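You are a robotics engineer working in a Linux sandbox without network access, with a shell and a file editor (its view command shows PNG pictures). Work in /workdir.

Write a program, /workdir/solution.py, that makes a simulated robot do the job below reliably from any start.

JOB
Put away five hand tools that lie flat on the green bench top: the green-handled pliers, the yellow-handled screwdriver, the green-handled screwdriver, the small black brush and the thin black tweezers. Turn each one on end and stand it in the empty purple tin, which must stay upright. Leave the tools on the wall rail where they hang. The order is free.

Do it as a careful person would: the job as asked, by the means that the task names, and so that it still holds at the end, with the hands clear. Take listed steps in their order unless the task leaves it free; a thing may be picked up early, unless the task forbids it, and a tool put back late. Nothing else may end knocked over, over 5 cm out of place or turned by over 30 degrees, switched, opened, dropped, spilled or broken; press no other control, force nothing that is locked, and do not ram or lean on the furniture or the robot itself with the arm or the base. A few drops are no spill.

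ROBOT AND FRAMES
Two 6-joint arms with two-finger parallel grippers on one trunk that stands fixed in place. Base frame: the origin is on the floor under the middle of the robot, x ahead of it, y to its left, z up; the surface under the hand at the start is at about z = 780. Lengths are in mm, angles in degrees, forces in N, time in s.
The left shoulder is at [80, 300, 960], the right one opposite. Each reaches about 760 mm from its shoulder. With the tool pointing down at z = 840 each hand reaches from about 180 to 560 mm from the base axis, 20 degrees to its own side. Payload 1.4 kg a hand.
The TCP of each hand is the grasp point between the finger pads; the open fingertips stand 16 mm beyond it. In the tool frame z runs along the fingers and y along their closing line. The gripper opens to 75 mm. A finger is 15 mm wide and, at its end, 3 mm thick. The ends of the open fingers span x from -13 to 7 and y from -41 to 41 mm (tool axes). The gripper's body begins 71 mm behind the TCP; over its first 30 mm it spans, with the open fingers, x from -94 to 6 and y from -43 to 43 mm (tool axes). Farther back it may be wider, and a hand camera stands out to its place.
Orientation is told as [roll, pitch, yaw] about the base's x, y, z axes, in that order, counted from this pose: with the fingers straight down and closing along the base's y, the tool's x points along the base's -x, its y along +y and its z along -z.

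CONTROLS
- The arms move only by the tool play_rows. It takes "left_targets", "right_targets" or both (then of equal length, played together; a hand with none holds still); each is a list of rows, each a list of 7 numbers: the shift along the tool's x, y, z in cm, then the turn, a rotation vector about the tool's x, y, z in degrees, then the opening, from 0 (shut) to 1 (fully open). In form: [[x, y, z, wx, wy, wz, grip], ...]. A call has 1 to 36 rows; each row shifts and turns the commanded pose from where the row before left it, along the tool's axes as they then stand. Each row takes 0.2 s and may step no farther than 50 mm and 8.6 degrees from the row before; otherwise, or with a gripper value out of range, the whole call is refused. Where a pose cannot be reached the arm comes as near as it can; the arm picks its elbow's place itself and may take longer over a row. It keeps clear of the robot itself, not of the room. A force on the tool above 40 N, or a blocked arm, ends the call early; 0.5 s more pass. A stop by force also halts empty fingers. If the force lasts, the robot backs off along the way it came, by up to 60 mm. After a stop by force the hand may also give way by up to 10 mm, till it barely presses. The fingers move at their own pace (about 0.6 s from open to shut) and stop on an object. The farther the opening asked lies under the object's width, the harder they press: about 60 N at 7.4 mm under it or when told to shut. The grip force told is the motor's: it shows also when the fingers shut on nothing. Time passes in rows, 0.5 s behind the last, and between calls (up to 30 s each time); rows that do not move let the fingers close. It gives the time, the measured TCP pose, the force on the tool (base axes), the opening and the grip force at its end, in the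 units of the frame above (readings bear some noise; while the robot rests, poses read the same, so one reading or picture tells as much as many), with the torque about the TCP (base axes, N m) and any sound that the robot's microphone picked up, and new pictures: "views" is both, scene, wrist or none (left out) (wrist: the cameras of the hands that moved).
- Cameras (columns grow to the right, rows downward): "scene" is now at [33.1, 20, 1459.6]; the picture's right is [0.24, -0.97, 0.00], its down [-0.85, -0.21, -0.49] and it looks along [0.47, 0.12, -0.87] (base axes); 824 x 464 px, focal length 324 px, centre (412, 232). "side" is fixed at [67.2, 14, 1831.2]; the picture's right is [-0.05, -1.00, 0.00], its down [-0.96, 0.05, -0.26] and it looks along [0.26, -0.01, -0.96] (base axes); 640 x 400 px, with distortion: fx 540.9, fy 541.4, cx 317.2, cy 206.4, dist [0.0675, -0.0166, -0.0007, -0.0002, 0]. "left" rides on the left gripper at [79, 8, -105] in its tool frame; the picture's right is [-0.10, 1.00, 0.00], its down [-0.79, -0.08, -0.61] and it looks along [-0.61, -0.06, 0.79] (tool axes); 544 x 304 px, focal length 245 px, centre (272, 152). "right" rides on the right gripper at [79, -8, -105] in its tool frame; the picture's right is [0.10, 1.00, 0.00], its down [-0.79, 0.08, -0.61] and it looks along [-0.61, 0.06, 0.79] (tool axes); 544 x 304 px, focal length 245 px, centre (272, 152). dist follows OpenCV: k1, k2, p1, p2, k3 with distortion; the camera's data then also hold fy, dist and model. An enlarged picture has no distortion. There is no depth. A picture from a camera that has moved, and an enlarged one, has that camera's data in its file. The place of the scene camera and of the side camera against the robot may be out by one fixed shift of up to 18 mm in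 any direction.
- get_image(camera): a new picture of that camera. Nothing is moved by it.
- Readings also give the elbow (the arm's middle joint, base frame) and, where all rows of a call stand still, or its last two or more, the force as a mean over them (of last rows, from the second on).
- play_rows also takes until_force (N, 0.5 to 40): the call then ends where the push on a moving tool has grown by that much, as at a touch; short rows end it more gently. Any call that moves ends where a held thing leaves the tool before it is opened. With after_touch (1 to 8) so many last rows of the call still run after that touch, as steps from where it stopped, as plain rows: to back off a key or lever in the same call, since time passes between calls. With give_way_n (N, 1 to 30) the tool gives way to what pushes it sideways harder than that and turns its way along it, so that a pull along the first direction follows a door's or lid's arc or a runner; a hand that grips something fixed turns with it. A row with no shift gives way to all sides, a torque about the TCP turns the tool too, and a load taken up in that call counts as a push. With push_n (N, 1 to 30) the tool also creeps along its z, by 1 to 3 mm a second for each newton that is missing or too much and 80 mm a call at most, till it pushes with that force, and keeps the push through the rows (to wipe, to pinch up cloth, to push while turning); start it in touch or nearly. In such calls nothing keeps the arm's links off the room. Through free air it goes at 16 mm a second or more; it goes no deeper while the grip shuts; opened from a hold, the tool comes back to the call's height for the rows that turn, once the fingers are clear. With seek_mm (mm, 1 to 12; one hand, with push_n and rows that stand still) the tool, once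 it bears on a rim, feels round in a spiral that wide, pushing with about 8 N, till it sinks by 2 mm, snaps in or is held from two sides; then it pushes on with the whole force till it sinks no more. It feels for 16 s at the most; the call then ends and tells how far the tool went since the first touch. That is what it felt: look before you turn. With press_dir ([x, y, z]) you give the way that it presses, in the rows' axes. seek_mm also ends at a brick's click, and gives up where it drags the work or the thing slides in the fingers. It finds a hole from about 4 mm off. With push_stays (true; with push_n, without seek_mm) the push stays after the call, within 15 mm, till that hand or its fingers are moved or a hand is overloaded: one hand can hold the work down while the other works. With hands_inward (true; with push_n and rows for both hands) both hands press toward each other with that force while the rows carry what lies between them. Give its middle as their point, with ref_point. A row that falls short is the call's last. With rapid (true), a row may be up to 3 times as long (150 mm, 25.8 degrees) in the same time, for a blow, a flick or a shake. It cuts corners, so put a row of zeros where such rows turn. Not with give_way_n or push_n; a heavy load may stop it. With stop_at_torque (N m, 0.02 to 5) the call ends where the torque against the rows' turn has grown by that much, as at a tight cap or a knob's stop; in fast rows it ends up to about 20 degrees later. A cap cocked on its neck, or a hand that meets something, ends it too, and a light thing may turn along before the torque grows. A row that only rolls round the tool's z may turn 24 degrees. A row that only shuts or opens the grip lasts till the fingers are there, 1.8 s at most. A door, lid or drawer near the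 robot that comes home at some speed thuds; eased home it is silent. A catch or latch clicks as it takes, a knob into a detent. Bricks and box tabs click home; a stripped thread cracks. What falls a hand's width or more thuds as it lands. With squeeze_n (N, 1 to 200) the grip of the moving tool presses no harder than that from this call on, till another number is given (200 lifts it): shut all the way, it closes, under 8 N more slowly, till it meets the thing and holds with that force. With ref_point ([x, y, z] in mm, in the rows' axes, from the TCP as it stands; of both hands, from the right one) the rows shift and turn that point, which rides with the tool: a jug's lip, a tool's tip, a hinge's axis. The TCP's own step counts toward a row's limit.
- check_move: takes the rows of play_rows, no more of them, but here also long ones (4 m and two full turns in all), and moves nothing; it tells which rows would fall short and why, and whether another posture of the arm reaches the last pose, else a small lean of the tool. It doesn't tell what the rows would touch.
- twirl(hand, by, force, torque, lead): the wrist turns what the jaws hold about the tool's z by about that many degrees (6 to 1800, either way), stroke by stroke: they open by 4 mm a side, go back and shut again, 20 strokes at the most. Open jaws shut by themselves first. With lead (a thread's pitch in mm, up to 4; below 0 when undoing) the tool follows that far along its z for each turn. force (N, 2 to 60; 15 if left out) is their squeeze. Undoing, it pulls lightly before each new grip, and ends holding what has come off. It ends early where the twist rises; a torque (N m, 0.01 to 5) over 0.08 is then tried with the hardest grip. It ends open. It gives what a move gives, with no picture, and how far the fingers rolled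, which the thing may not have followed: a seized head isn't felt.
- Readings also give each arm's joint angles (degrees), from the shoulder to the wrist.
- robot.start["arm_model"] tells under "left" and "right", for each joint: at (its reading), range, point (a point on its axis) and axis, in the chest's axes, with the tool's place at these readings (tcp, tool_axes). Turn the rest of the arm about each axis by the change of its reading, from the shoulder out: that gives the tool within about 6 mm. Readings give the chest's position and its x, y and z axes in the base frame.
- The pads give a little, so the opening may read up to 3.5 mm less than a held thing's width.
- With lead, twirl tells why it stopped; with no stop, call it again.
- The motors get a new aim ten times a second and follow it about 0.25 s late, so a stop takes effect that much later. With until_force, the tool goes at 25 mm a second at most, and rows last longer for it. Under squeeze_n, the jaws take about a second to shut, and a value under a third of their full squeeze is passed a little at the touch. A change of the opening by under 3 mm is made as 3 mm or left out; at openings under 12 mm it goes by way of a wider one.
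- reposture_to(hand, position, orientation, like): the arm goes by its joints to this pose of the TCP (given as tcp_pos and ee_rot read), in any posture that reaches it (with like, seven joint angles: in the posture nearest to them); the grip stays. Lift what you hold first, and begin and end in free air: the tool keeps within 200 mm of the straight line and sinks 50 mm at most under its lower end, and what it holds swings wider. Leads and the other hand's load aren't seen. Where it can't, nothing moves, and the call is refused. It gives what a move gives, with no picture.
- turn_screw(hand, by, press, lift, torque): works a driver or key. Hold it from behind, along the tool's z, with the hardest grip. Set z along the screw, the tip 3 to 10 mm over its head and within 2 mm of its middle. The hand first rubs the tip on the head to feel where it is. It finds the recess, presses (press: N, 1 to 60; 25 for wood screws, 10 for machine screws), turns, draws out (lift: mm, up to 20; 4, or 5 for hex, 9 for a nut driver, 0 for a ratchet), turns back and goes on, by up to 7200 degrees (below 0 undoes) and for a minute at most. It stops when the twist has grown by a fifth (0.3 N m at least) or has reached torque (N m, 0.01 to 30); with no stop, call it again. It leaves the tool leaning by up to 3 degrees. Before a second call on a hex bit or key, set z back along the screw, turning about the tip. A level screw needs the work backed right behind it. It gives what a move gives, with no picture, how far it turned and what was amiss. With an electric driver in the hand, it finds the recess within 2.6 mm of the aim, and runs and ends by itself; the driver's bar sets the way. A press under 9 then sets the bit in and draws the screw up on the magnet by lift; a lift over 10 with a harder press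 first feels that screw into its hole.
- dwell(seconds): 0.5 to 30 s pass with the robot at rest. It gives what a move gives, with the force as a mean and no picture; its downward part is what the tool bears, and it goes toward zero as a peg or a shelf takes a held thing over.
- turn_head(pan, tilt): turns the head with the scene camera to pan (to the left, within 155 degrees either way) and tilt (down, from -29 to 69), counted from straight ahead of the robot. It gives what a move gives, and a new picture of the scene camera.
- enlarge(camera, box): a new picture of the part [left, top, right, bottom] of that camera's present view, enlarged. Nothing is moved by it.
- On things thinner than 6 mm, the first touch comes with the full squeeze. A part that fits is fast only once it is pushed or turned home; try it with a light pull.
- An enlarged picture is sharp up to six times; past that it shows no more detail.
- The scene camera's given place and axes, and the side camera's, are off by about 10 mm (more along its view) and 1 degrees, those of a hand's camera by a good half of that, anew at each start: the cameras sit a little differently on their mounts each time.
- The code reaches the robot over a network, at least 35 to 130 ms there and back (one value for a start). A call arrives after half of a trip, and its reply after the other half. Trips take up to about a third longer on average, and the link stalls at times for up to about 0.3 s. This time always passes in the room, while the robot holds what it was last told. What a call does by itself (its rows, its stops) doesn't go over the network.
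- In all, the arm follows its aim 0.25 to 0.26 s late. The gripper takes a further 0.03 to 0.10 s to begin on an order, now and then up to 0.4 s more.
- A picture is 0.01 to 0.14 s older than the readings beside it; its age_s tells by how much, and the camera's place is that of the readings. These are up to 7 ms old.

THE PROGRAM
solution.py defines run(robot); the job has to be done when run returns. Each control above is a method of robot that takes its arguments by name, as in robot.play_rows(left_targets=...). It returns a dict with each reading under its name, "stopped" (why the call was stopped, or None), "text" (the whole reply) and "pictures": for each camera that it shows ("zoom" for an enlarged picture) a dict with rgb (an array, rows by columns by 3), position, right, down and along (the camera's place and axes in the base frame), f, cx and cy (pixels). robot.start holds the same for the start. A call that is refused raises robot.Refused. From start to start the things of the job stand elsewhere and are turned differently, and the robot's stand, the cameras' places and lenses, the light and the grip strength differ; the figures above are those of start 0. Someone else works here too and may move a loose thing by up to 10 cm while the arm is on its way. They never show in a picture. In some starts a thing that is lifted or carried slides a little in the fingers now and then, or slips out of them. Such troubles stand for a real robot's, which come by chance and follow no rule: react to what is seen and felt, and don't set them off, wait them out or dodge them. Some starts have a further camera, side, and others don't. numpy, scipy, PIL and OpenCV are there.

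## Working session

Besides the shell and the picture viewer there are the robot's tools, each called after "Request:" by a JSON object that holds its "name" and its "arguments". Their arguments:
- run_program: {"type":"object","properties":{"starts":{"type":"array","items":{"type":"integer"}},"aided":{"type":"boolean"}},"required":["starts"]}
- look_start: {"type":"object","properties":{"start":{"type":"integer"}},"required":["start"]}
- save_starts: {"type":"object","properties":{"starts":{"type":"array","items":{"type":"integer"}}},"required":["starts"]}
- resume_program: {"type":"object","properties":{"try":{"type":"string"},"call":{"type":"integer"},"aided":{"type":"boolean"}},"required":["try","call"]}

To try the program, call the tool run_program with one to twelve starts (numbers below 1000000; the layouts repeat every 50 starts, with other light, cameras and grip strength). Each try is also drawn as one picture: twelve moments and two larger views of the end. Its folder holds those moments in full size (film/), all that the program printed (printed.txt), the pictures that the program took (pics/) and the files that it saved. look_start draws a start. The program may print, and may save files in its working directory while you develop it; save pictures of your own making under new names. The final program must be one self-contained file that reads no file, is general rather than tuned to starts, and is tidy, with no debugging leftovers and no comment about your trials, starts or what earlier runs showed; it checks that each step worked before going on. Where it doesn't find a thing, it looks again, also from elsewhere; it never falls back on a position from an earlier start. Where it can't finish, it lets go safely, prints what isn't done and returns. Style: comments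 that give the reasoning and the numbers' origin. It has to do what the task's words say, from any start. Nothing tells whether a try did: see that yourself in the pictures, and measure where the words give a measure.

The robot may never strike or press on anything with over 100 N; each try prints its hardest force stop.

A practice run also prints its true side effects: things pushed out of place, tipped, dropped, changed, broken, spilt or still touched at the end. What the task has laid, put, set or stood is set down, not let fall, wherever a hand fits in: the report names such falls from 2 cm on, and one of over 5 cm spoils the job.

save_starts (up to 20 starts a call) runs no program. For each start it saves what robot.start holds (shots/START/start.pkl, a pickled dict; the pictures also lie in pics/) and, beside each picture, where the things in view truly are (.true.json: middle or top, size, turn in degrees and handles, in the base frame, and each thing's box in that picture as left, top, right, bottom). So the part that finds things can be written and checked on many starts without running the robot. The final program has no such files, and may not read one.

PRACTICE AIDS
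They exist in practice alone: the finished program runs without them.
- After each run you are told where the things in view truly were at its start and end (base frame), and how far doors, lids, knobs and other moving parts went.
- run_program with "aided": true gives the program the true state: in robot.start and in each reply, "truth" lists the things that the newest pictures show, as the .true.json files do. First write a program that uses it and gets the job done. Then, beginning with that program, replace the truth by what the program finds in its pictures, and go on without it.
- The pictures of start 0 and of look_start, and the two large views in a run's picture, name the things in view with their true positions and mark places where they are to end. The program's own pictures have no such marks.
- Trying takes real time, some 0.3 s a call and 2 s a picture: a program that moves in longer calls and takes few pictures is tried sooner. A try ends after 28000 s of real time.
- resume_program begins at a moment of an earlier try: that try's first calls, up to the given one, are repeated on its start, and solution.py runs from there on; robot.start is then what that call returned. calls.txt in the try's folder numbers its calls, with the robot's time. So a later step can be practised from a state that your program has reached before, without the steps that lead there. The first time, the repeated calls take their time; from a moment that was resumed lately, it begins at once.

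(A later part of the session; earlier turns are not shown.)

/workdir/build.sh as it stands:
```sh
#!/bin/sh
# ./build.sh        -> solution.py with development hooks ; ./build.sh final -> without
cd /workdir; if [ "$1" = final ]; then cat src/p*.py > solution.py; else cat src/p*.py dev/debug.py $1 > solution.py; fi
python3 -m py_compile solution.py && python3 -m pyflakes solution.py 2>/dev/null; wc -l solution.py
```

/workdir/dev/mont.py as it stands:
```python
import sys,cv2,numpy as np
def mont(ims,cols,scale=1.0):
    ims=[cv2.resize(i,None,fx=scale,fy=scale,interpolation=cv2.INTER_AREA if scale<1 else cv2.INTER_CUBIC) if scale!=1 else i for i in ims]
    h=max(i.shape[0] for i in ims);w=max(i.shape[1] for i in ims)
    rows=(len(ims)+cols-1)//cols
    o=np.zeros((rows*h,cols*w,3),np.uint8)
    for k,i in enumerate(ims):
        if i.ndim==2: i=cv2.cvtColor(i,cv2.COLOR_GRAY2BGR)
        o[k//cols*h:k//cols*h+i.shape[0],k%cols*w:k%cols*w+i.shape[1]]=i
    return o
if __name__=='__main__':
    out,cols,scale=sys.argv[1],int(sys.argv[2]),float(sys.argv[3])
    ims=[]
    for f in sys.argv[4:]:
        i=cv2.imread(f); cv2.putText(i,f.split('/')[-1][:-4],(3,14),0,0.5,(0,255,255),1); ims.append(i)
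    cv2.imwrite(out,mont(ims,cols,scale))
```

View /workdir/v/a.png

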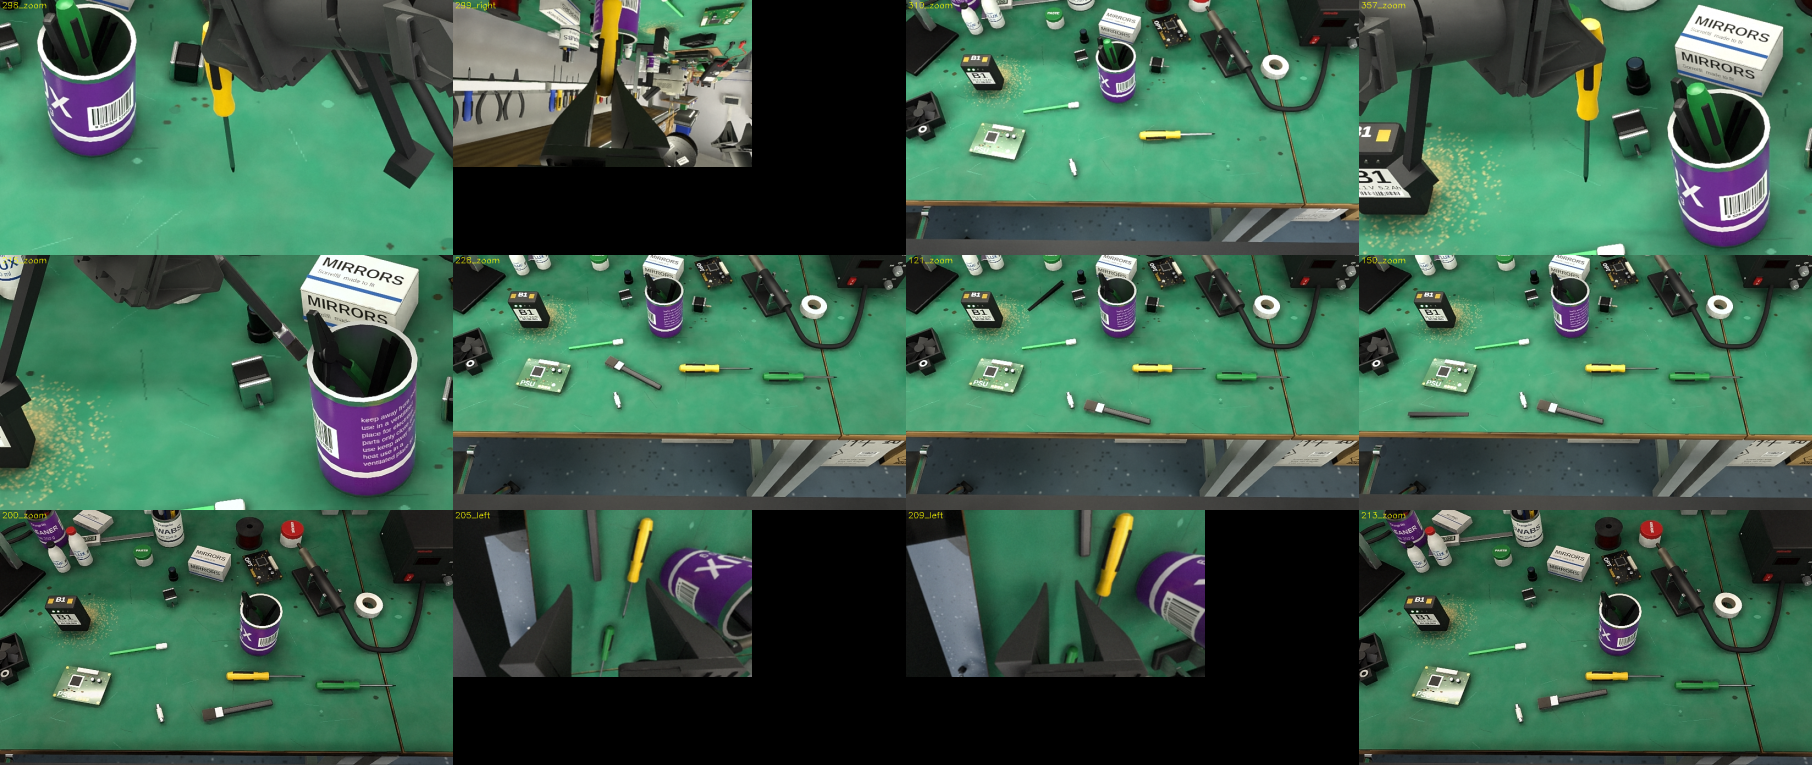

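Request:
{"name": "run_program", "arguments": {"starts": [202,204,205,357,208,211]}}

```text
start 202: the program ran to its end; ended at 527 s after 299 calls; force stops 0; side effects: none; picture: runs/030_start202/film.png
truly, at the start (base frame, mm): flat pliers middle [442.0, -237.0, 785.0], turned -180.0 degrees; tool tin middle [474.0, 51.0, 837.0], turned 7.0 degrees; anti-static brush middle [347.0, -82.0, 786.0], turned -90.0 degrees; cross-head screwdriver middle [400.0, -74.0, 789.0], turned -180.0 degrees; cross-head screwdriver middle [380.0, -254.0, 789.0], turned -180.0 degrees; tweezers middle [653.0, 278.0, 784.0], turned 164.0 degrees; supply board middle [380.0, 300.0, 789.0], turned -100.0 degrees; flat pliers moving half middle [413.0, -248.0, 785.0], turned to 0.0 degrees (shut 0.0, open 25.0); splicer battery middle [530.0, 350.0, 826.0], turned -90.0 degrees; hot air hose middle [522.0, -360.0, 795.0]; foam swab middle [464.0, 198.0, 784.0], turned -80.0 degrees; cooling fan module middle [430.0, 475.0, 794.0], turned -150.0 degrees; cooling fan rotor middle [440.0, 480.0, 796.0], turned to -0.0 degrees (shut 0.0, open 360.0); label tape middle [580.0, -320.0, 789.0], turned 180.0 degrees; suspect fuse middle [321.0, 135.0, 785.0], turned -70.0 degrees; spare driver direction slider middle [445.0, -521.0, 808.0], slid to 0.0 (shut 0.0, open 14.0)
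truly, at the end (base frame, mm): flat pliers middle [495.0, 60.0, 854.0], turned 152.0 degrees; tool tin middle [475.0, 51.0, 837.0], turned 9.0 degrees; anti-static brush middle [480.0, 47.0, 853.0], turned -140.0 degrees; cross-head screwdriver middle [471.0, 39.0, 861.0], turned 160.0 degrees; cross-head screwdriver middle [463.0, 58.0, 857.0], turned 162.0 degrees; tweezers middle [481.0, 54.0, 843.0], turned -137.0 degrees; spare driver chuck middle [311.0, -545.0, 808.0], turned to -0.0 degrees (shut 0.0, open 360.0); spare driver trigger middle [385.0, -596.0, 808.0], slid to -0.0 (shut 0.0, open 6.0); spare cordless driver middle [398.0, -606.0, 808.0], turned 177.0 degrees; red test probe middle [300.0, 604.0, 785.0], turned -90.0 degrees; black test probe middle [330.0, 604.0, 785.0], turned -90.0 degrees; microscope power key middle [600.0, 591.0, 1009.0], slid to -0.0 (shut 0.0, open 3.0); spare driver direction slider middle [445.0, -521.0, 808.0], slid to 0.0 (shut 0.0, open 14.0); rubber foot middle [300.0, -735.0, 789.0], turned -80.0 degrees; cooling fan rotor middle [440.0, 480.0, 796.0], turned to -0.0 degrees (shut 0.0, open 360.0); cooling fan module middle [430.0, 475.0, 794.0], turned -150.0 degrees
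truly, parts that move: flat pliers moving half turns from 0 (shut) to 25 (open) degrees: 0 at the start, 0 to 0 on the way, 0 at the end; cooling fan rotor turns from 0 (shut) to 360 (open) degrees: -0 at the start, -0 to -0 on the way, -0 at the end; spare driver direction slider slides from 0 (shut) to 14 (open) mm: 0 at the start, 0 to 0 on the way, 0 at the end; spare driver chuck turns from 0 (shut) to 360 (open) degrees: -0 at the start, -0 to -0 on the way, -0 at the end; hot air station power switch turns from -7 (shut) to 7 (open) degrees: -7 at the start, -7 to -7 on the way, -7 at the end; spare driver trigger slides from 0 (shut) to 6 (open) mm: -0 at the start, -0 to -0 on the way, -0 at the end; microscope power key slides from 0 (shut) to 3 (open) mm: -0 at the start, -0 to -0 on the way, -0 at the end; tweezers sprung leg turns from 0 (shut) to 4 (open) degrees: -0 at the start, -0 to 4.3 on the way, -0 at the end

start 204: the program ran to its end; ended at 446 s after 261 calls; force stops 1, the hardest at 40 N; side effects: none; picture: runs/030_start204/film.png
truly, at the start (base frame, mm): flat pliers middle [392.0, -287.0, 785.0], turned -180.0 degrees; tool tin middle [433.0, -118.0, 837.0], turned -48.0 degrees; anti-static brush middle [251.0, -27.0, 786.0], turned 116.0 degrees; cross-head screwdriver middle [350.0, -124.0, 789.0], turned -180.0 degrees; cross-head screwdriver middle [330.0, -304.0, 789.0], turned -180.0 degrees; tweezers middle [573.0, 222.0, 784.0], turned -18.0 degrees; splicer battery middle [480.0, 300.0, 826.0], turned -90.0 degrees; flat pliers moving half middle [363.0, -298.0, 785.0], turned to 0.0 degrees (shut 0.0, open 25.0); supply board middle [330.0, 250.0, 789.0], turned -100.0 degrees; cooling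 fan module middle [380.0, 425.0, 794.0], turned -150.0 degrees; cooling fan rotor middle [390.0, 430.0, 796.0], turned to -0.0 degrees (shut 0.0, open 360.0); hot air hose middle [472.0, -410.0, 795.0]; label tape middle [530.0, -370.0, 789.0], turned 180.0 degrees; hot air wand middle [585.0, -252.0, 834.0], turned 20.0 degrees; foam swab middle [414.0, 148.0, 784.0], turned -80.0 degrees; wand stand middle [578.0, -254.0, 812.0], turned 20.0 degrees
truly, at the end (base frame, mm): flat pliers middle [497.0, -154.0, 854.0], turned 150.0 degrees; tool tin middle [478.0, -162.0, 837.0], turned -45.0 degrees; anti-static brush middle [491.0, -173.0, 853.0], turned 154.0 degrees; cross-head screwdriver middle [477.0, -176.0, 861.0], turned 109.0 degrees; cross-head screwdriver middle [481.0, -160.0, 855.0], turned -163.0 degrees; tweezers middle [500.0, -174.0, 842.0], turned 29.0 degrees; microscope power key middle [550.0, 541.0, 1009.0], slid to -0.0 (shut 0.0, open 3.0); spare driver chuck middle [261.0, -595.0, 808.0], turned to -0.0 degrees (shut 0.0, open 360.0); spare driver trigger middle [335.0, -646.0, 808.0], slid to -0.0 (shut 0.0, open 6.0); spare cordless driver middle [348.0, -656.0, 808.0], turned 177.0 degrees; spare driver direction slider middle [395.0, -571.0, 808.0], slid to 0.0 (shut 0.0, open 14.0); black test probe middle [280.0, 554.0, 785.0], turned -90.0 degrees; red test probe middle [250.0, 554.0, 785.0], turned -90.0 degrees; cooling fan rotor middle [390.0, 430.0, 796.0], turned to -0.0 degrees (shut 0.0, open 360.0); cooling fan module middle [380.0, 425.0, 794.0], turned -150.0 degrees; open splicer chassis middle [420.0, 710.0, 813.0], turned -82.0 degrees
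truly, parts that move: flat pliers moving half turns from 0 (shut) to 25 (open) degrees: 0 at the start, 0 to 0 on the way, 0 at the end; cooling fan rotor turns from 0 (shut) to 360 (open) degrees: -0 at the start, -0 to -0 on the way, -0 at the end; hot air station power switch turns from -7 (shut) to 7 (open) degrees: -7 at the start, -7 to -7 on the way, -7 at the end; spare driver direction slider slides from 0 (shut) to 14 (open) mm: 0 at the start, 0 to 0 on the way, 0 at the end; spare driver chuck turns from 0 (shut) to 360 (open) degrees: -0 at the start, -0 to -0 on the way, -0 at the end; spare driver trigger slides from 0 (shut) to 6 (open) mm: -0 at the start, -0 to -0 on the way, -0 at the end; microscope power key slides from 0 (shut) to 3 (open) mm: -0 at the start, -0 to -0 on the way, -0 at the end; tweezers sprung leg turns from 0 (shut) to 4 (open) degrees: -0 at the start, -0 to 4.3 on the way, 2.8 at the end
Looking again: the left hand was stopped on its way down: stopped in row 6 (left hand): the force on the tool passed its limit at 40 N (the readings are from after the stop); the commanded pose is now the measured one.

start 205: the program ran to its end; ended at 530 s after 316 calls; force stops 0; side effects: none; picture: runs/030_start205/film.png
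truly, at the start (base frame, mm): flat pliers middle [392.0, -187.0, 785.0], turned -180.0 degrees; tool tin middle [425.0, -24.0, 837.0], turned -10.0 degrees; anti-static brush middle [262.0, 12.0, 786.0], turned -47.0 degrees; cross-head screwdriver middle [350.0, -24.0, 789.0], turned -180.0 degrees; cross-head screwdriver middle [330.0, -204.0, 789.0], turned -180.0 degrees; tweezers middle [548.0, 326.0, 784.0], turned -72.0 degrees; hot air hose middle [472.0, -310.0, 795.0]; foam swab middle [414.0, 248.0, 784.0], turned -80.0 degrees; supply board middle [330.0, 350.0, 789.0], turned -100.0 degrees; splicer battery middle [480.0, 400.0, 826.0], turned -90.0 degrees; flat pliers moving half middle [363.0, -198.0, 785.0], turned to 0.0 degrees (shut 0.0, open 25.0); label tape middle [530.0, -270.0, 789.0], turned 180.0 degrees; spare driver direction slider middle [395.0, -471.0, 808.0], slid to 0.0 (shut 0.0, open 14.0); tweezers sprung leg middle [554.0, 328.0, 784.0], turned to -0.0 degrees (shut 0.0, open 4.0); suspect fuse middle [271.0, 185.0, 785.0], turned -70.0 degrees; stepper motor middle [543.0, 188.0, 794.0], turned -160.0 degrees
truly, at the end (base frame, mm): flat pliers middle [427.0, -45.0, 854.0], turned 35.0 degrees; tool tin middle [425.0, -25.0, 837.0], turned -9.0 degrees; anti-static brush middle [440.0, -20.0, 852.0], turned -61.0 degrees; cross-head screwdriver middle [425.0, -30.0, 859.0], turned 159.0 degrees; cross-head screwdriver middle [418.0, -13.0, 856.0], turned 83.0 degrees; tweezers middle [409.0, -33.0, 841.0], turned -118.0 degrees; microscope power key middle [550.0, 641.0, 1009.0], slid to -0.0 (shut 0.0, open 3.0); spare driver trigger middle [335.0, -546.0, 808.0], slid to -0.0 (shut 0.0, open 6.0); spare driver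 chuck middle [261.0, -495.0, 808.0], turned to -0.0 degrees (shut 0.0, open 360.0); spare cordless driver middle [348.0, -556.0, 808.0], turned 177.0 degrees; cooling fan rotor middle [390.0, 530.0, 796.0], turned to -0.0 degrees (shut 0.0, open 360.0); black test probe middle [280.0, 654.0, 785.0], turned -90.0 degrees; red test probe middle [250.0, 654.0, 785.0], turned -90.0 degrees; cooling fan module middle [380.0, 525.0, 794.0], turned -150.0 degrees; rubber foot middle [250.0, -685.0, 789.0], turned -80.0 degrees; spare driver direction slider middle [395.0, -471.0, 808.0], slid to 0.0 (shut 0.0, open 14.0)
truly, parts that move: flat pliers moving half turns from 0 (shut) to 25 (open) degrees: 0 at the start, 0 to 0.4 on the way, 0.4 at the end; spare driver direction slider slides from 0 (shut) to 14 (open) mm: 0 at the start, 0 to 0 on the way, 0 at the end; tweezers sprung leg turns from 0 (shut) to 4 (open) degrees: -0 at the start, -0 to 4.3 on the way, -0 at the end; hot air station power switch turns from -7 (shut) to 7 (open) degrees: -7 at the start, -7 to -7 on the way, -7 at the end; spare driver chuck turns from 0 (shut) to 360 (open) degrees: -0 at the start, -0 to -0 on the way, -0 at the end; hot air station heat dial turns from 0 (shut) to 120 (open) degrees: 0 at the start, 0 to 0 on the way, 0 at the end; spare driver trigger slides from 0 (shut) to 6 (open) mm: -0 at the start, -0 to -0 on the way, -0 at the end; cooling fan rotor turns from 0 (shut) to 360 (open) degrees: -0 at the start, -0 to -0 on the way, -0 at the end
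Looking again: the brush is not where it was.

start 357: the program ran to its end; ended at 437 s after 260 calls; force stops 0; side effects: none; picture: runs/030_start357/film.png
truly, at the start (base frame, mm): flat pliers middle [492.0, -237.0, 785.0], turned -180.0 degrees; tool tin middle [573.0, 39.0, 837.0], turned -171.0 degrees; anti-static brush middle [354.0, -58.0, 786.0], turned 41.0 degrees; cross-head screwdriver middle [450.0, -74.0, 789.0], turned -180.0 degrees; cross-head screwdriver middle [430.0, -254.0, 789.0], turned -180.0 degrees; tweezers middle [669.0, 266.0, 784.0], turned 107.0 degrees; supply board middle [430.0, 300.0, 789.0], turned -100.0 degrees; flat pliers moving half middle [463.0, -248.0, 785.0], turned to 0.0 degrees (shut 0.0, open 25.0); foam swab middle [514.0, 198.0, 784.0], turned -80.0 degrees; suspect fuse middle [371.0, 135.0, 785.0], turned -70.0 degrees; splicer battery middle [580.0, 350.0, 826.0], turned -90.0 degrees; hot air hose middle [572.0, -360.0, 795.0]; cooling fan module middle [480.0, 475.0, 794.0], turned -150.0 degrees; cooling fan rotor middle [490.0, 480.0, 796.0], turned to -0.0 degrees (shut 0.0, open 360.0); label tape middle [630.0, -320.0, 789.0], turned 180.0 degrees; spare driver direction slider middle [495.0, -521.0, 808.0], slid to 0.0 (shut 0.0, open 14.0)
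truly, at the end (base frame, mm): flat pliers middle [595.0, 48.0, 855.0], turned 146.0 degrees; tool tin middle [573.0, 39.0, 837.0], turned -170.0 degrees; anti-static brush middle [589.0, 37.0, 852.0], turned 149.0 degrees; cross-head screwdriver middle [574.0, 33.0, 859.0], turned 175.0 degrees; cross-head screwdriver middle [563.0, 47.0, 856.0], turned 139.0 degrees; tweezers middle [593.0, 29.0, 843.0], turned 105.0 degrees; spare driver chuck middle [361.0, -545.0, 808.0], turned to -0.0 degrees (shut 0.0, open 360.0); red test probe middle [350.0, 604.0, 785.0], turned -90.0 degrees; black test probe middle [380.0, 604.0, 785.0], turned -90.0 degrees; spare driver trigger middle [435.0, -596.0, 808.0], slid to -0.0 (shut 0.0, open 6.0); spare cordless driver middle [448.0, -606.0, 808.0], turned 177.0 degrees; rubber foot middle [350.0, -735.0, 789.0], turned -80.0 degrees; spare driver direction slider middle [495.0, -521.0, 808.0], slid to 0.0 (shut 0.0, open 14.0); rubber foot middle [355.0, -761.0, 789.0], turned -80.0 degrees; cooling fan rotor middle [490.0, 480.0, 796.0], turned to -0.0 degrees (shut 0.0, open 360.0); cooling fan module middle [480.0, 475.0, 794.0], turned -150.0 degrees
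truly, parts that move: flat pliers moving half turns from 0 (shut) to 25 (open) degrees: 0 at the start, 0 to 1 on the way, 1 at the end; cooling fan rotor turns from 0 (shut) to 360 (open) degrees: -0 at the start, -0 to -0 on the way, -0 at the end; spare driver direction slider slides from 0 (shut) to 14 (open) mm: 0 at the start, 0 to 0 on the way, 0 at the end; spare driver chuck turns from 0 (shut) to 360 (open) degrees: -0 at the start, -0 to -0 on the way, -0 at the end; hot air station power switch turns from -7 (shut) to 7 (open) degrees: -7 at the start, -7 to -7 on the way, -7 at the end; hot air station heat dial turns from 0 (shut) to 120 (open) degrees: 0 at the start, 0 to 0 on the way, 0 at the end; spare driver trigger slides from 0 (shut) to 6 (open) mm: -0 at the start, -0 to -0 on the way, -0 at the end; tweezers sprung leg turns from 0 (shut) to 4 (open) degrees: -0 at the start, -0 to 4.2 on the way, -0 at the end

start 208: the program ran to its end; ended at 494 s after 288 calls; force stops 0; side effects: none; picture: runs/030_start208/film.png
truly, at the start (base frame, mm): flat pliers middle [442.0, -237.0, 785.0], turned -180.0 degrees; tool tin middle [588.0, 38.0, 837.0], turned -78.0 degrees; anti-static brush middle [465.0, -57.0, 786.0], turned 91.0 degrees; cross-head screwdriver middle [400.0, -74.0, 789.0], turned -180.0 degrees; cross-head screwdriver middle [380.0, -254.0, 789.0], turned -180.0 degrees; tweezers middle [558.0, 264.0, 784.0], turned 5.0 degrees; supply board middle [380.0, 300.0, 789.0], turned -100.0 degrees; flat pliers moving half middle [413.0, -248.0, 785.0], turned to 0.0 degrees (shut 0.0, open 25.0); splicer battery middle [530.0, 350.0, 826.0], turned -90.0 degrees; hot air hose middle [522.0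, -360.0, 795.0]; foam swab middle [464.0, 198.0, 784.0], turned -80.0 degrees; tweezers sprung leg middle [558.0, 270.0, 784.0], turned to -0.0 degrees (shut 0.0, open 4.0); cooling fan module middle [430.0, 475.0, 794.0], turned -150.0 degrees; cooling fan rotor middle [440.0, 480.0, 796.0], turned to -0.0 degrees (shut 0.0, open 360.0); label tape middle [580.0, -320.0, 789.0], turned 180.0 degrees; suspect fuse middle [321.0, 135.0, 785.0], turned -70.0 degrees
truly, at the end (base frame, mm): flat pliers middle [609.0, 41.0, 854.0], turned 131.0 degrees; tool tin middle [589.0, 38.0, 837.0], turned -78.0 degrees; anti-static brush middle [589.0, 35.0, 851.0], turned -136.0 degrees; cross-head screwdriver middle [602.0, 22.0, 859.0], turned 154.0 degrees; cross-head screwdriver middle [580.0, 50.0, 857.0], turned 157.0 degrees; tweezers middle [593.0, 41.0, 838.0], turned 172.0 degrees; spare driver chuck middle [311.0, -545.0, 808.0], turned to -0.0 degrees (shut 0.0, open 360.0); spare driver trigger middle [385.0, -596.0, 808.0], slid to -0.0 (shut 0.0, open 6.0); red test probe middle [300.0, 604.0, 785.0], turned -90.0 degrees; spare cordless driver middle [398.0, -606.0, 808.0], turned 177.0 degrees; black test probe middle [330.0, 604.0, 785.0], turned -90.0 degrees; microscope power key middle [600.0, 591.0, 1009.0], slid to -0.0 (shut 0.0, open 3.0); spare driver direction slider middle [445.0, -521.0, 808.0], slid to 0.0 (shut 0.0, open 14.0); rubber foot middle [300.0, -735.0, 789.0], turned -80.0 degrees; cooling fan rotor middle [440.0, 480.0, 796.0], turned to -0.0 degrees (shut 0.0, open 360.0); cooling fan module middle [430.0, 475.0, 794.0], turned -150.0 degrees
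truly, parts that move: flat pliers moving half turns from 0 (shut) to 25 (open) degrees: 0 at the start, 0 to 0.1 on the way, 0.1 at the end; tweezers sprung leg turns from 0 (shut) to 4 (open) degrees: -0 at the start, -0 to 4.3 on the way, 0.1 at the end; cooling fan rotor turns from 0 (shut) to 360 (open) degrees: -0 at the start, -0 to -0 on the way, -0 at the end; spare driver direction slider slides from 0 (shut) to 14 (open) mm: 0 at the start, 0 to 0 on the way, 0 at the end; spare driver chuck turns from 0 (shut) to 360 (open) degrees: -0 at the start, -0 to -0 on the way, -0 at the end; hot air station power switch turns from -7 (shut) to 7 (open) degrees: -7 at the start, -7 to -7 on the way, -7 at the end; spare driver trigger slides from 0 (shut) to 6 (open) mm: -0 at the start, -0 to -0 on the way, -0 at the end; microscope power key slides from 0 (shut) to 3 (open) mm: -0 at the start, -0 to -0 on the way, -0 at the end

start 211: the program ran to its end; ended at 413 s after 246 calls; force stops 0; side effects: none; picture: runs/030_start211/film.png
truly, at the start (base frame, mm): flat pliers middle [392.0, -237.0, 785.0], turned -180.0 degrees; tool tin middle [473.0, 62.0, 837.0], turned 176.0 degrees; anti-static brush middle [270.0, 38.0, 786.0], turned 112.0 degrees; cross-head screwdriver middle [350.0, -74.0, 789.0], turned -180.0 degrees; cross-head screwdriver middle [330.0, -254.0, 789.0], turned -180.0 degrees; tweezers middle [526.0, 282.0, 784.0], turned 8.0 degrees; supply board middle [330.0, 300.0, 789.0], turned -100.0 degrees; splicer battery middle [480.0, 350.0, 826.0], turned -90.0 degrees; flat pliers moving half middle [363.0, -248.0, 785.0], turned to 0.0 degrees (shut 0.0, open 25.0); hot air hose middle [472.0, -360.0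, 795.0]; foam swab middle [414.0, 198.0, 784.0], turned -80.0 degrees; label tape middle [530.0, -320.0, 789.0], turned 180.0 degrees; tweezers sprung leg middle [526.0, 288.0, 784.0], turned to -0.0 degrees (shut 0.0, open 4.0); hot air wand middle [585.0, -202.0, 834.0], turned 20.0 degrees; cooling fan module middle [380.0, 475.0, 794.0], turned -150.0 degrees; cooling fan rotor middle [390.0, 480.0, 796.0], turned to -0.0 degrees (shut 0.0, open 360.0)
truly, at the end (base frame, mm): flat pliers middle [485.0, 72.0, 853.0], turned 156.0 degrees; tool tin middle [472.0, 63.0, 837.0], turned 173.0 degrees; anti-static brush middle [479.0, 56.0, 850.0], turned 129.0 degrees; cross-head screwdriver middle [471.0, 65.0, 861.0], turned 161.0 degrees; cross-head screwdriver middle [455.0, 71.0, 858.0], turned 165.0 degrees; tweezers middle [492.0, 53.0, 840.0], turned 60.0 degrees; spare driver chuck middle [261.0, -545.0, 808.0], turned to -0.0 degrees (shut 0.0, open 360.0); microscope power key middle [550.0, 591.0, 1009.0], slid to -0.0 (shut 0.0, open 3.0); spare driver trigger middle [335.0, -596.0, 808.0], slid to -0.0 (shut 0.0, open 6.0); spare cordless driver middle [348.0, -606.0, 808.0], turned 177.0 degrees; spare driver direction slider middle [395.0, -521.0, 808.0], slid to 0.0 (shut 0.0, open 14.0); black test probe middle [280.0, 604.0, 785.0], turned -90.0 degrees; red test probe middle [250.0, 604.0, 785.0], turned -90.0 degrees; cooling fan rotor middle [390.0, 480.0, 796.0], turned to -0.0 degrees (shut 0.0, open 360.0); cooling fan module middle [380.0, 475.0, 794.0], turned -150.0 degrees; rubber foot middle [250.0, -735.0, 789.0], turned -80.0 degrees
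truly, parts that move: flat pliers moving half turns from 0 (shut) to 25 (open) degrees: 0 at the start, 0 to 0.2 on the way, 0.1 at the end; tweezers sprung leg turns from 0 (shut) to 4 (open) degrees: -0 at the start, -0 to 4.3 on the way, -0 at the end; cooling fan rotor turns from 0 (shut) to 360 (open) degrees: -0 at the start, -0 to -0 on the way, -0 at the end; spare driver direction slider slides from 0 (shut) to 14 (open) mm: 0 at the start, 0 to 0 on the way, 0 at the end; hot air station heat dial turns from 0 (shut) to 120 (open) degrees: 0 at the start, 0 to 0 on the way, 0 at the end; spare driver chuck turns from 0 (shut) to 360 (open) degrees: -0 at the start, -0 to -0 on the way, -0 at the end; hot air station air dial turns from 0 (shut) to 90 (open) degrees: 0 at the start, 0 to 0 on the way, 0 at the end; spare driver trigger slides from 0 (shut) to 6 (open) mm: -0 at the start, -0 to -0 on the way, -0 at the end
```

```bash
cd /workdir; R=runs/030_start204; ls $R/pics | grep png | tr '\n' ' '; grep -n -i "stop" $R/calls.txt | head; sed -n '85,135p' $R/calls.txt | tr '\n' ';'; ls $R/film
```

```text
000_left.png 000_right.png 000_scene.png 000_side.png 006_scene.png 007_zoom.png 008_zoom.png 009_zoom.png 010_zoom.png 011_zoom.png 014_left.png 017_left.png 020_left.png 022_left.png 025_left.png 028_left.png 033_right.png 036_right.png 039_right.png 041_right.png 044_right.png 047_right.png 050_zoom.png 058_right.png 062_right.png 075_zoom.png 076_right.png 077_zoom.png 079_zoom.png 097_zoom.png 103_left.png 108_left.png 117_zoom.png 122_left.png 126_left.png 144_zoom.png 149_right.png 153_right.png 167_zoom.png 168_zoom.png 170_zoom.png 184_zoom.png 189_right.png 193_right.png 204_zoom.png 205_zoom.png 207_zoom.png 222_zoom.png 226_right.png 230_right.png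 241_zoom.png 242_right.png 243_zoom.png 245_zoom.png 262_zoom.png 266_right.png 270_right.png 282_zoom.png 283_right.png 284_zoom.png 286_zoom.png 300_zoom.png 85 169.3 s dwell;86 169.4 s get_image;87 170.4 s play_rows;88 171.4 s play_rows;89 172.4 s play_rows;90 174.1 s play_rows;91 176.1 s play_rows;92 178.1 s play_rows;93 180.9 s play_rows;94 181.0 s enlarge;95 187.9 s play_rows;96 190.1 s play_rows;97 191.4 s dwell;98 191.5 s get_image;99 193.6 s play_rows;100 195.4 s play_rows;101 196.7 s dwell;102 196.8 s get_image;103 197.8 s play_rows;104 199.4 s play_rows;105 200.4 s play_rows;106 201.4 s play_rows;107 202.6 s play_rows;108 203.8 s play_rows;109 205.8 s play_rows;110 209.0 s play_rows;111 210.4 s play_rows;112 211.6 s play_rows;113 213.0 s play_rows;114 214.2 s play_rows;115 216.2 s play_rows;116 218.6 s play_rows;117 221.4 s play_rows;118 221.5 s enlarge;119 226.0 s play_rows;120 229.9 s play_rows;121 231.2 s dwell;122 231.2 s get_image;123 232.7 s play_rows;124 234.3 s play_rows;125 235.6 s dwell;126 235.7 s get_image;127 236.8 s play_rows;128 237.8 s play_rows;129 238.8 s play_rows;130 240.2 s play_rows;131 241.2 s play_rows;132 242.3 s play_rows;133 243.5 s play_rows;134 244.7 s play_rows;135 246.7 s play_rows;00_0s.png
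01_24s.png
02_43s.png
03_72s.png
04_107s.png
05_135s.png
06_160s.png
07_203s.png
08_254s.png
09_315s.png
10_369s.png
11_446s.png
```

```bash
cd /workdir; P=runs/030_start204/pics; python3 dev/mont.py v/a.png 3 0.7 $P/011_zoom.png $P/050_zoom.png $P/097_zoom.png $P/103_left.png $P/108_left.png $P/117_zoom.png $P/122_left.png $P/126_left.png $P/144_zoom.png; sed -n '70,86p' runs/030_start204/calls.txt | tr '\n' ';'; cp solution.py final_030.py
```

```text
70 141.6 s play_rows;71 142.8 s play_rows;72 144.8 s play_rows;73 146.2 s play_rows;74 147.8 s play_rows;75 150.6 s play_rows;76 153.5 s play_rows;77 153.6 s enlarge;78 160.2 s play_rows;79 162.2 s play_rows;80 163.5 s dwell;81 164.8 s dwell;82 164.9 s get_image;83 166.6 s play_rows;84 168.0 s play_rows;85 169.3 s dwell;86 169.4 s get_image;
```

View /workdir/v/a.png

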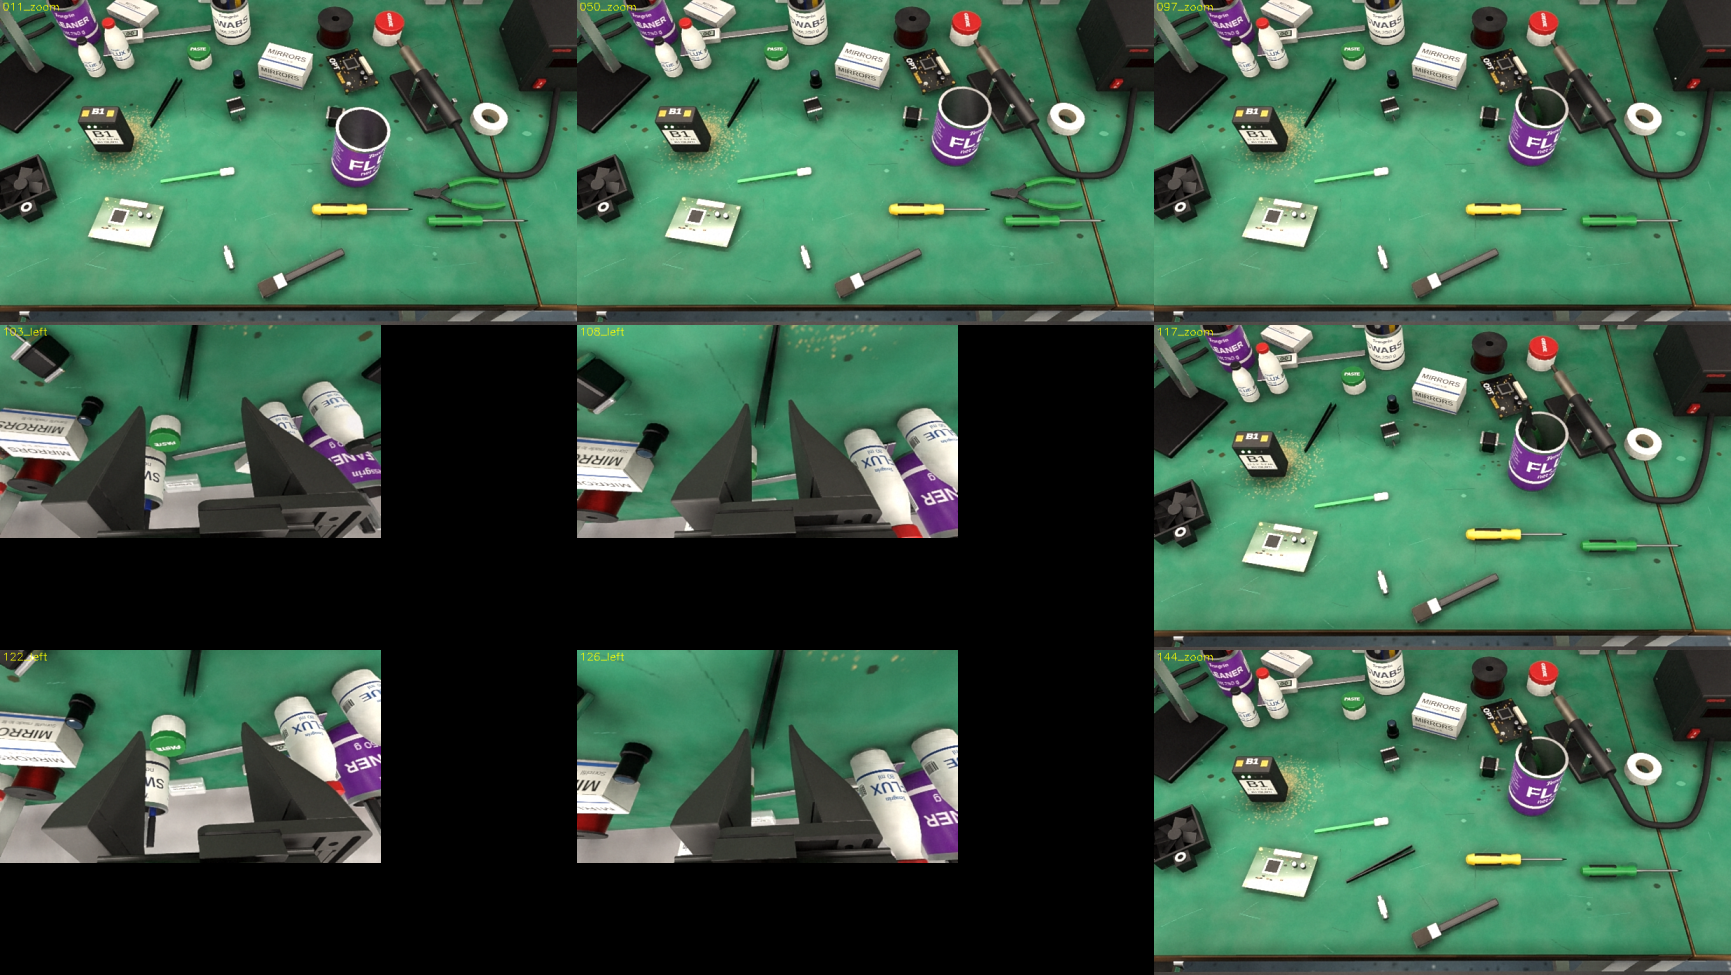

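```bash
cd /workdir; cat > solution.py <<'EOF'
def run(robot):
    s = robot.start
    print({k: v for k, v in s.items() if k.startswith("left_") or k == "stopped"})
EOF
```

```text
(no output)
```

Request:
{"name": "resume_program", "arguments": {"try": "030_start204", "call": 89}}

```text
start 204: the program ran to its end; ended at 172 s after 0 calls; force stops 0; side effects: none; picture: runs/031_start204/film.png
truly, at the start (base frame, mm): flat pliers middle [392.0, -287.0, 785.0], turned -180.0 degrees; tool tin middle [433.0, -118.0, 837.0], turned -48.0 degrees; anti-static brush middle [251.0, -27.0, 786.0], turned 116.0 degrees; cross-head screwdriver middle [350.0, -124.0, 789.0], turned -180.0 degrees; cross-head screwdriver middle [330.0, -304.0, 789.0], turned -180.0 degrees; tweezers middle [573.0, 222.0, 784.0], turned -18.0 degrees; splicer battery middle [480.0, 300.0, 826.0], turned -90.0 degrees; flat pliers moving half middle [363.0, -298.0, 785.0], turned to 0.0 degrees (shut 0.0, open 25.0); supply board middle [330.0, 250.0, 789.0], turned -100.0 degrees; cooling fan module middle [380.0, 425.0, 794.0], turned -150.0 degrees; cooling fan rotor middle [390.0, 430.0, 796.0], turned to -0.0 degrees (shut 0.0, open 360.0); hot air hose middle [472.0, -410.0, 795.0]; label tape middle [530.0, -370.0, 789.0], turned 180.0 degrees; hot air wand middle [585.0, -252.0, 834.0], turned 20.0 degrees; foam swab middle [414.0, 148.0, 784.0], turned -80.0 degrees; wand stand middle [578.0, -254.0, 812.0], turned 20.0 degrees
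truly, at the end (base frame, mm): flat pliers middle [495.0, -157.0, 855.0], turned 130.0 degrees; tool tin middle [475.0, -160.0, 837.0], turned -51.0 degrees; anti-static brush middle [251.0, -27.0, 786.0], turned 116.0 degrees; cross-head screwdriver middle [350.0, -124.0, 789.0], turned -180.0 degrees; cross-head screwdriver middle [330.0, -304.0, 789.0], turned -180.0 degrees; tweezers middle [573.0, 222.0, 784.0], turned -18.0 degrees; tweezers sprung leg middle [575.0, 228.0, 784.0], turned to -0.0 degrees (shut 0.0, open 4.0); paste jar middle [680.0, 170.0, 797.0], turned -90.0 degrees; flux bottle middle [674.0, 320.0, 835.0], turned -90.0 degrees; splicer battery middle [480.0, 300.0, 826.0], turned -90.0 degrees; camera lens middle [620.0, 90.0, 797.0], turned -180.0 degrees; stepper motor middle [543.0, 88.0, 794.0], turned -160.0 degrees; glue bottle middle [650.0, 370.0, 825.0], turned -90.0 degrees; digital caliper beam middle [749.0, 283.0, 784.0], slid to -0.0 (shut 0.0, open 140.0); digital caliper middle [730.0, 329.0, 787.0], turned -80.0 degrees; marker pen middle [745.0, 118.0, 851.0], turned -90.0 degrees
truly, parts that move: flat pliers moving half turns from 0 (shut) to 25 (open) degrees: 0 at the start, 0 to 0 on the way, 0 at the end; cooling fan rotor turns from 0 (shut) to 360 (open) degrees: -0 at the start, -0 to -0 on the way, -0 at the end; hot air station power switch turns from -7 (shut) to 7 (open) degrees: -7 at the start, -7 to -7 on the way, -7 at the end; spare driver direction slider slides from 0 (shut) to 14 (open) mm: 0 at the start, 0 to 0 on the way, 0 at the end; spare driver chuck turns from 0 (shut) to 360 (open) degrees: -0 at the start, -0 to -0 on the way, -0 at the end; spare driver trigger slides from 0 (shut) to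 6 (open) mm: -0 at the start, -0 to -0 on the way, -0 at the end; tweezers sprung leg turns from 0 (shut) to 4 (open) degrees: -0 at the start, -0 to -0 on the way, -0 at the end; hot air station heat dial turns from 0 (shut) to 120 (open) degrees: 0 at the start, 0 to 0 on the way, 0 at the end
{'stopped': None, 'left_tcp_pos': [599.8, 219.2, 825.5], 'left_ee_rot': [-3.3, -17.2, -4.0], 'left_force': [8.9, -0.1, 1.3], 'left_moment': [-0.02, 0.07, -0.04], 'left_grip_width': 29.8, 'left_grasp_force': 0.0, 'left_joint angles': [7.6, 67.4, 0.0, 34.9, 60.3, 87.8, 3.4], 'left_elbow': [321.0, 265.1, 1060.9]}
```

Request:
{"name": "resume_program", "arguments": {"try": "030_start204", "call": 90}}

```text
start 204: the program ran to its end; ended at 174 s after 0 calls; force stops 1, the hardest at 40 N; side effects: none; picture: runs/032_start204/film.png
truly, at the start (base frame, mm): flat pliers middle [392.0, -287.0, 785.0], turned -180.0 degrees; tool tin middle [433.0, -118.0, 837.0], turned -48.0 degrees; anti-static brush middle [251.0, -27.0, 786.0], turned 116.0 degrees; cross-head screwdriver middle [350.0, -124.0, 789.0], turned -180.0 degrees; cross-head screwdriver middle [330.0, -304.0, 789.0], turned -180.0 degrees; tweezers middle [573.0, 222.0, 784.0], turned -18.0 degrees; splicer battery middle [480.0, 300.0, 826.0], turned -90.0 degrees; flat pliers moving half middle [363.0, -298.0, 785.0], turned to 0.0 degrees (shut 0.0, open 25.0); supply board middle [330.0, 250.0, 789.0], turned -100.0 degrees; cooling fan module middle [380.0, 425.0, 794.0], turned -150.0 degrees; cooling fan rotor middle [390.0, 430.0, 796.0], turned to -0.0 degrees (shut 0.0, open 360.0); hot air hose middle [472.0, -410.0, 795.0]; label tape middle [530.0, -370.0,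 789.0], turned 180.0 degrees; hot air wand middle [585.0, -252.0, 834.0], turned 20.0 degrees; foam swab middle [414.0, 148.0, 784.0], turned -80.0 degrees; wand stand middle [578.0, -254.0, 812.0], turned 20.0 degrees
truly, at the end (base frame, mm): flat pliers middle [495.0, -157.0, 855.0], turned 130.0 degrees; tool tin middle [475.0, -160.0, 837.0], turned -51.0 degrees; anti-static brush middle [251.0, -27.0, 786.0], turned 116.0 degrees; cross-head screwdriver middle [350.0, -124.0, 789.0], turned -180.0 degrees; cross-head screwdriver middle [330.0, -304.0, 789.0], turned -180.0 degrees; tweezers middle [573.0, 222.0, 784.0], turned -18.0 degrees; tweezers sprung leg middle [575.0, 228.0, 784.0], turned to -0.0 degrees (shut 0.0, open 4.0); paste jar middle [680.0, 170.0, 797.0], turned -90.0 degrees; splicer battery middle [480.0, 300.0, 826.0], turned -90.0 degrees; flux bottle middle [674.0, 320.0, 835.0], turned -90.0 degrees; stepper motor middle [543.0, 88.0, 794.0], turned -160.0 degrees; camera lens middle [620.0, 90.0, 797.0], turned -180.0 degrees; glue bottle middle [650.0, 370.0, 825.0], turned -90.0 degrees; digital caliper beam middle [749.0, 283.0, 784.0], slid to -0.0 (shut 0.0, open 140.0); foam swab middle [414.0, 148.0, 784.0], turned -80.0 degrees; digital caliper middle [730.0, 329.0, 787.0], turned -80.0 degrees
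truly, parts that move: flat pliers moving half turns from 0 (shut) to 25 (open) degrees: 0 at the start, 0 to 0 on the way, 0 at the end; cooling fan rotor turns from 0 (shut) to 360 (open) degrees: -0 at the start, -0 to -0 on the way, -0 at the end; tweezers sprung leg turns from 0 (shut) to 4 (open) degrees: -0 at the start, -0 to -0 on the way, -0 at the end; digital caliper beam slides from 0 (shut) to 140 (open) mm: -0 at the start, -0 to -0 on the way, -0 at the end
{'stopped': 'stopped in row 6 (left hand): the force on the tool passed its limit at 40 N (the readings are from after the stop); the commanded pose is now the measured one', 'left_tcp_pos': [589.3, 220.3, 804.4], 'left_ee_rot': [-3.1, -14.6, -4.1], 'left_force': [5.6, 0.3, 1.0], 'left_moment': [-0.02, 0.03, -0.02], 'left_grip_width': 29.8, 'left_grasp_force': 0.0, 'left_joint angles': [7.6, 67.8, 0.0, 38.6, 58.8, 87.8, 3.4], 'left_elbow': [322.0, 265.1, 1059.9]}
```

```bash
cd /workdir; cp final_030.py solution.py; wc -l solution.py
```

```text
1694 solution.py
```

```bash
cd /workdir; ./build.sh final; cmp solution.py final_030.py && echo same; python3 dev/lint.py; grep -n "print(" solution.py; grep -n -i "start [0-9]\|earlier run\|debug\|TODO" solution.py
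```

```text
1694 solution.py
same
1641:                print(f"Backing off: {trouble}.")
1683:                print(f"Looking again: {trouble}.")
1691:        print(f"Stopped: {trouble}.")
1694:            print(f"Not done: {tool.name} not in the tin.")
```

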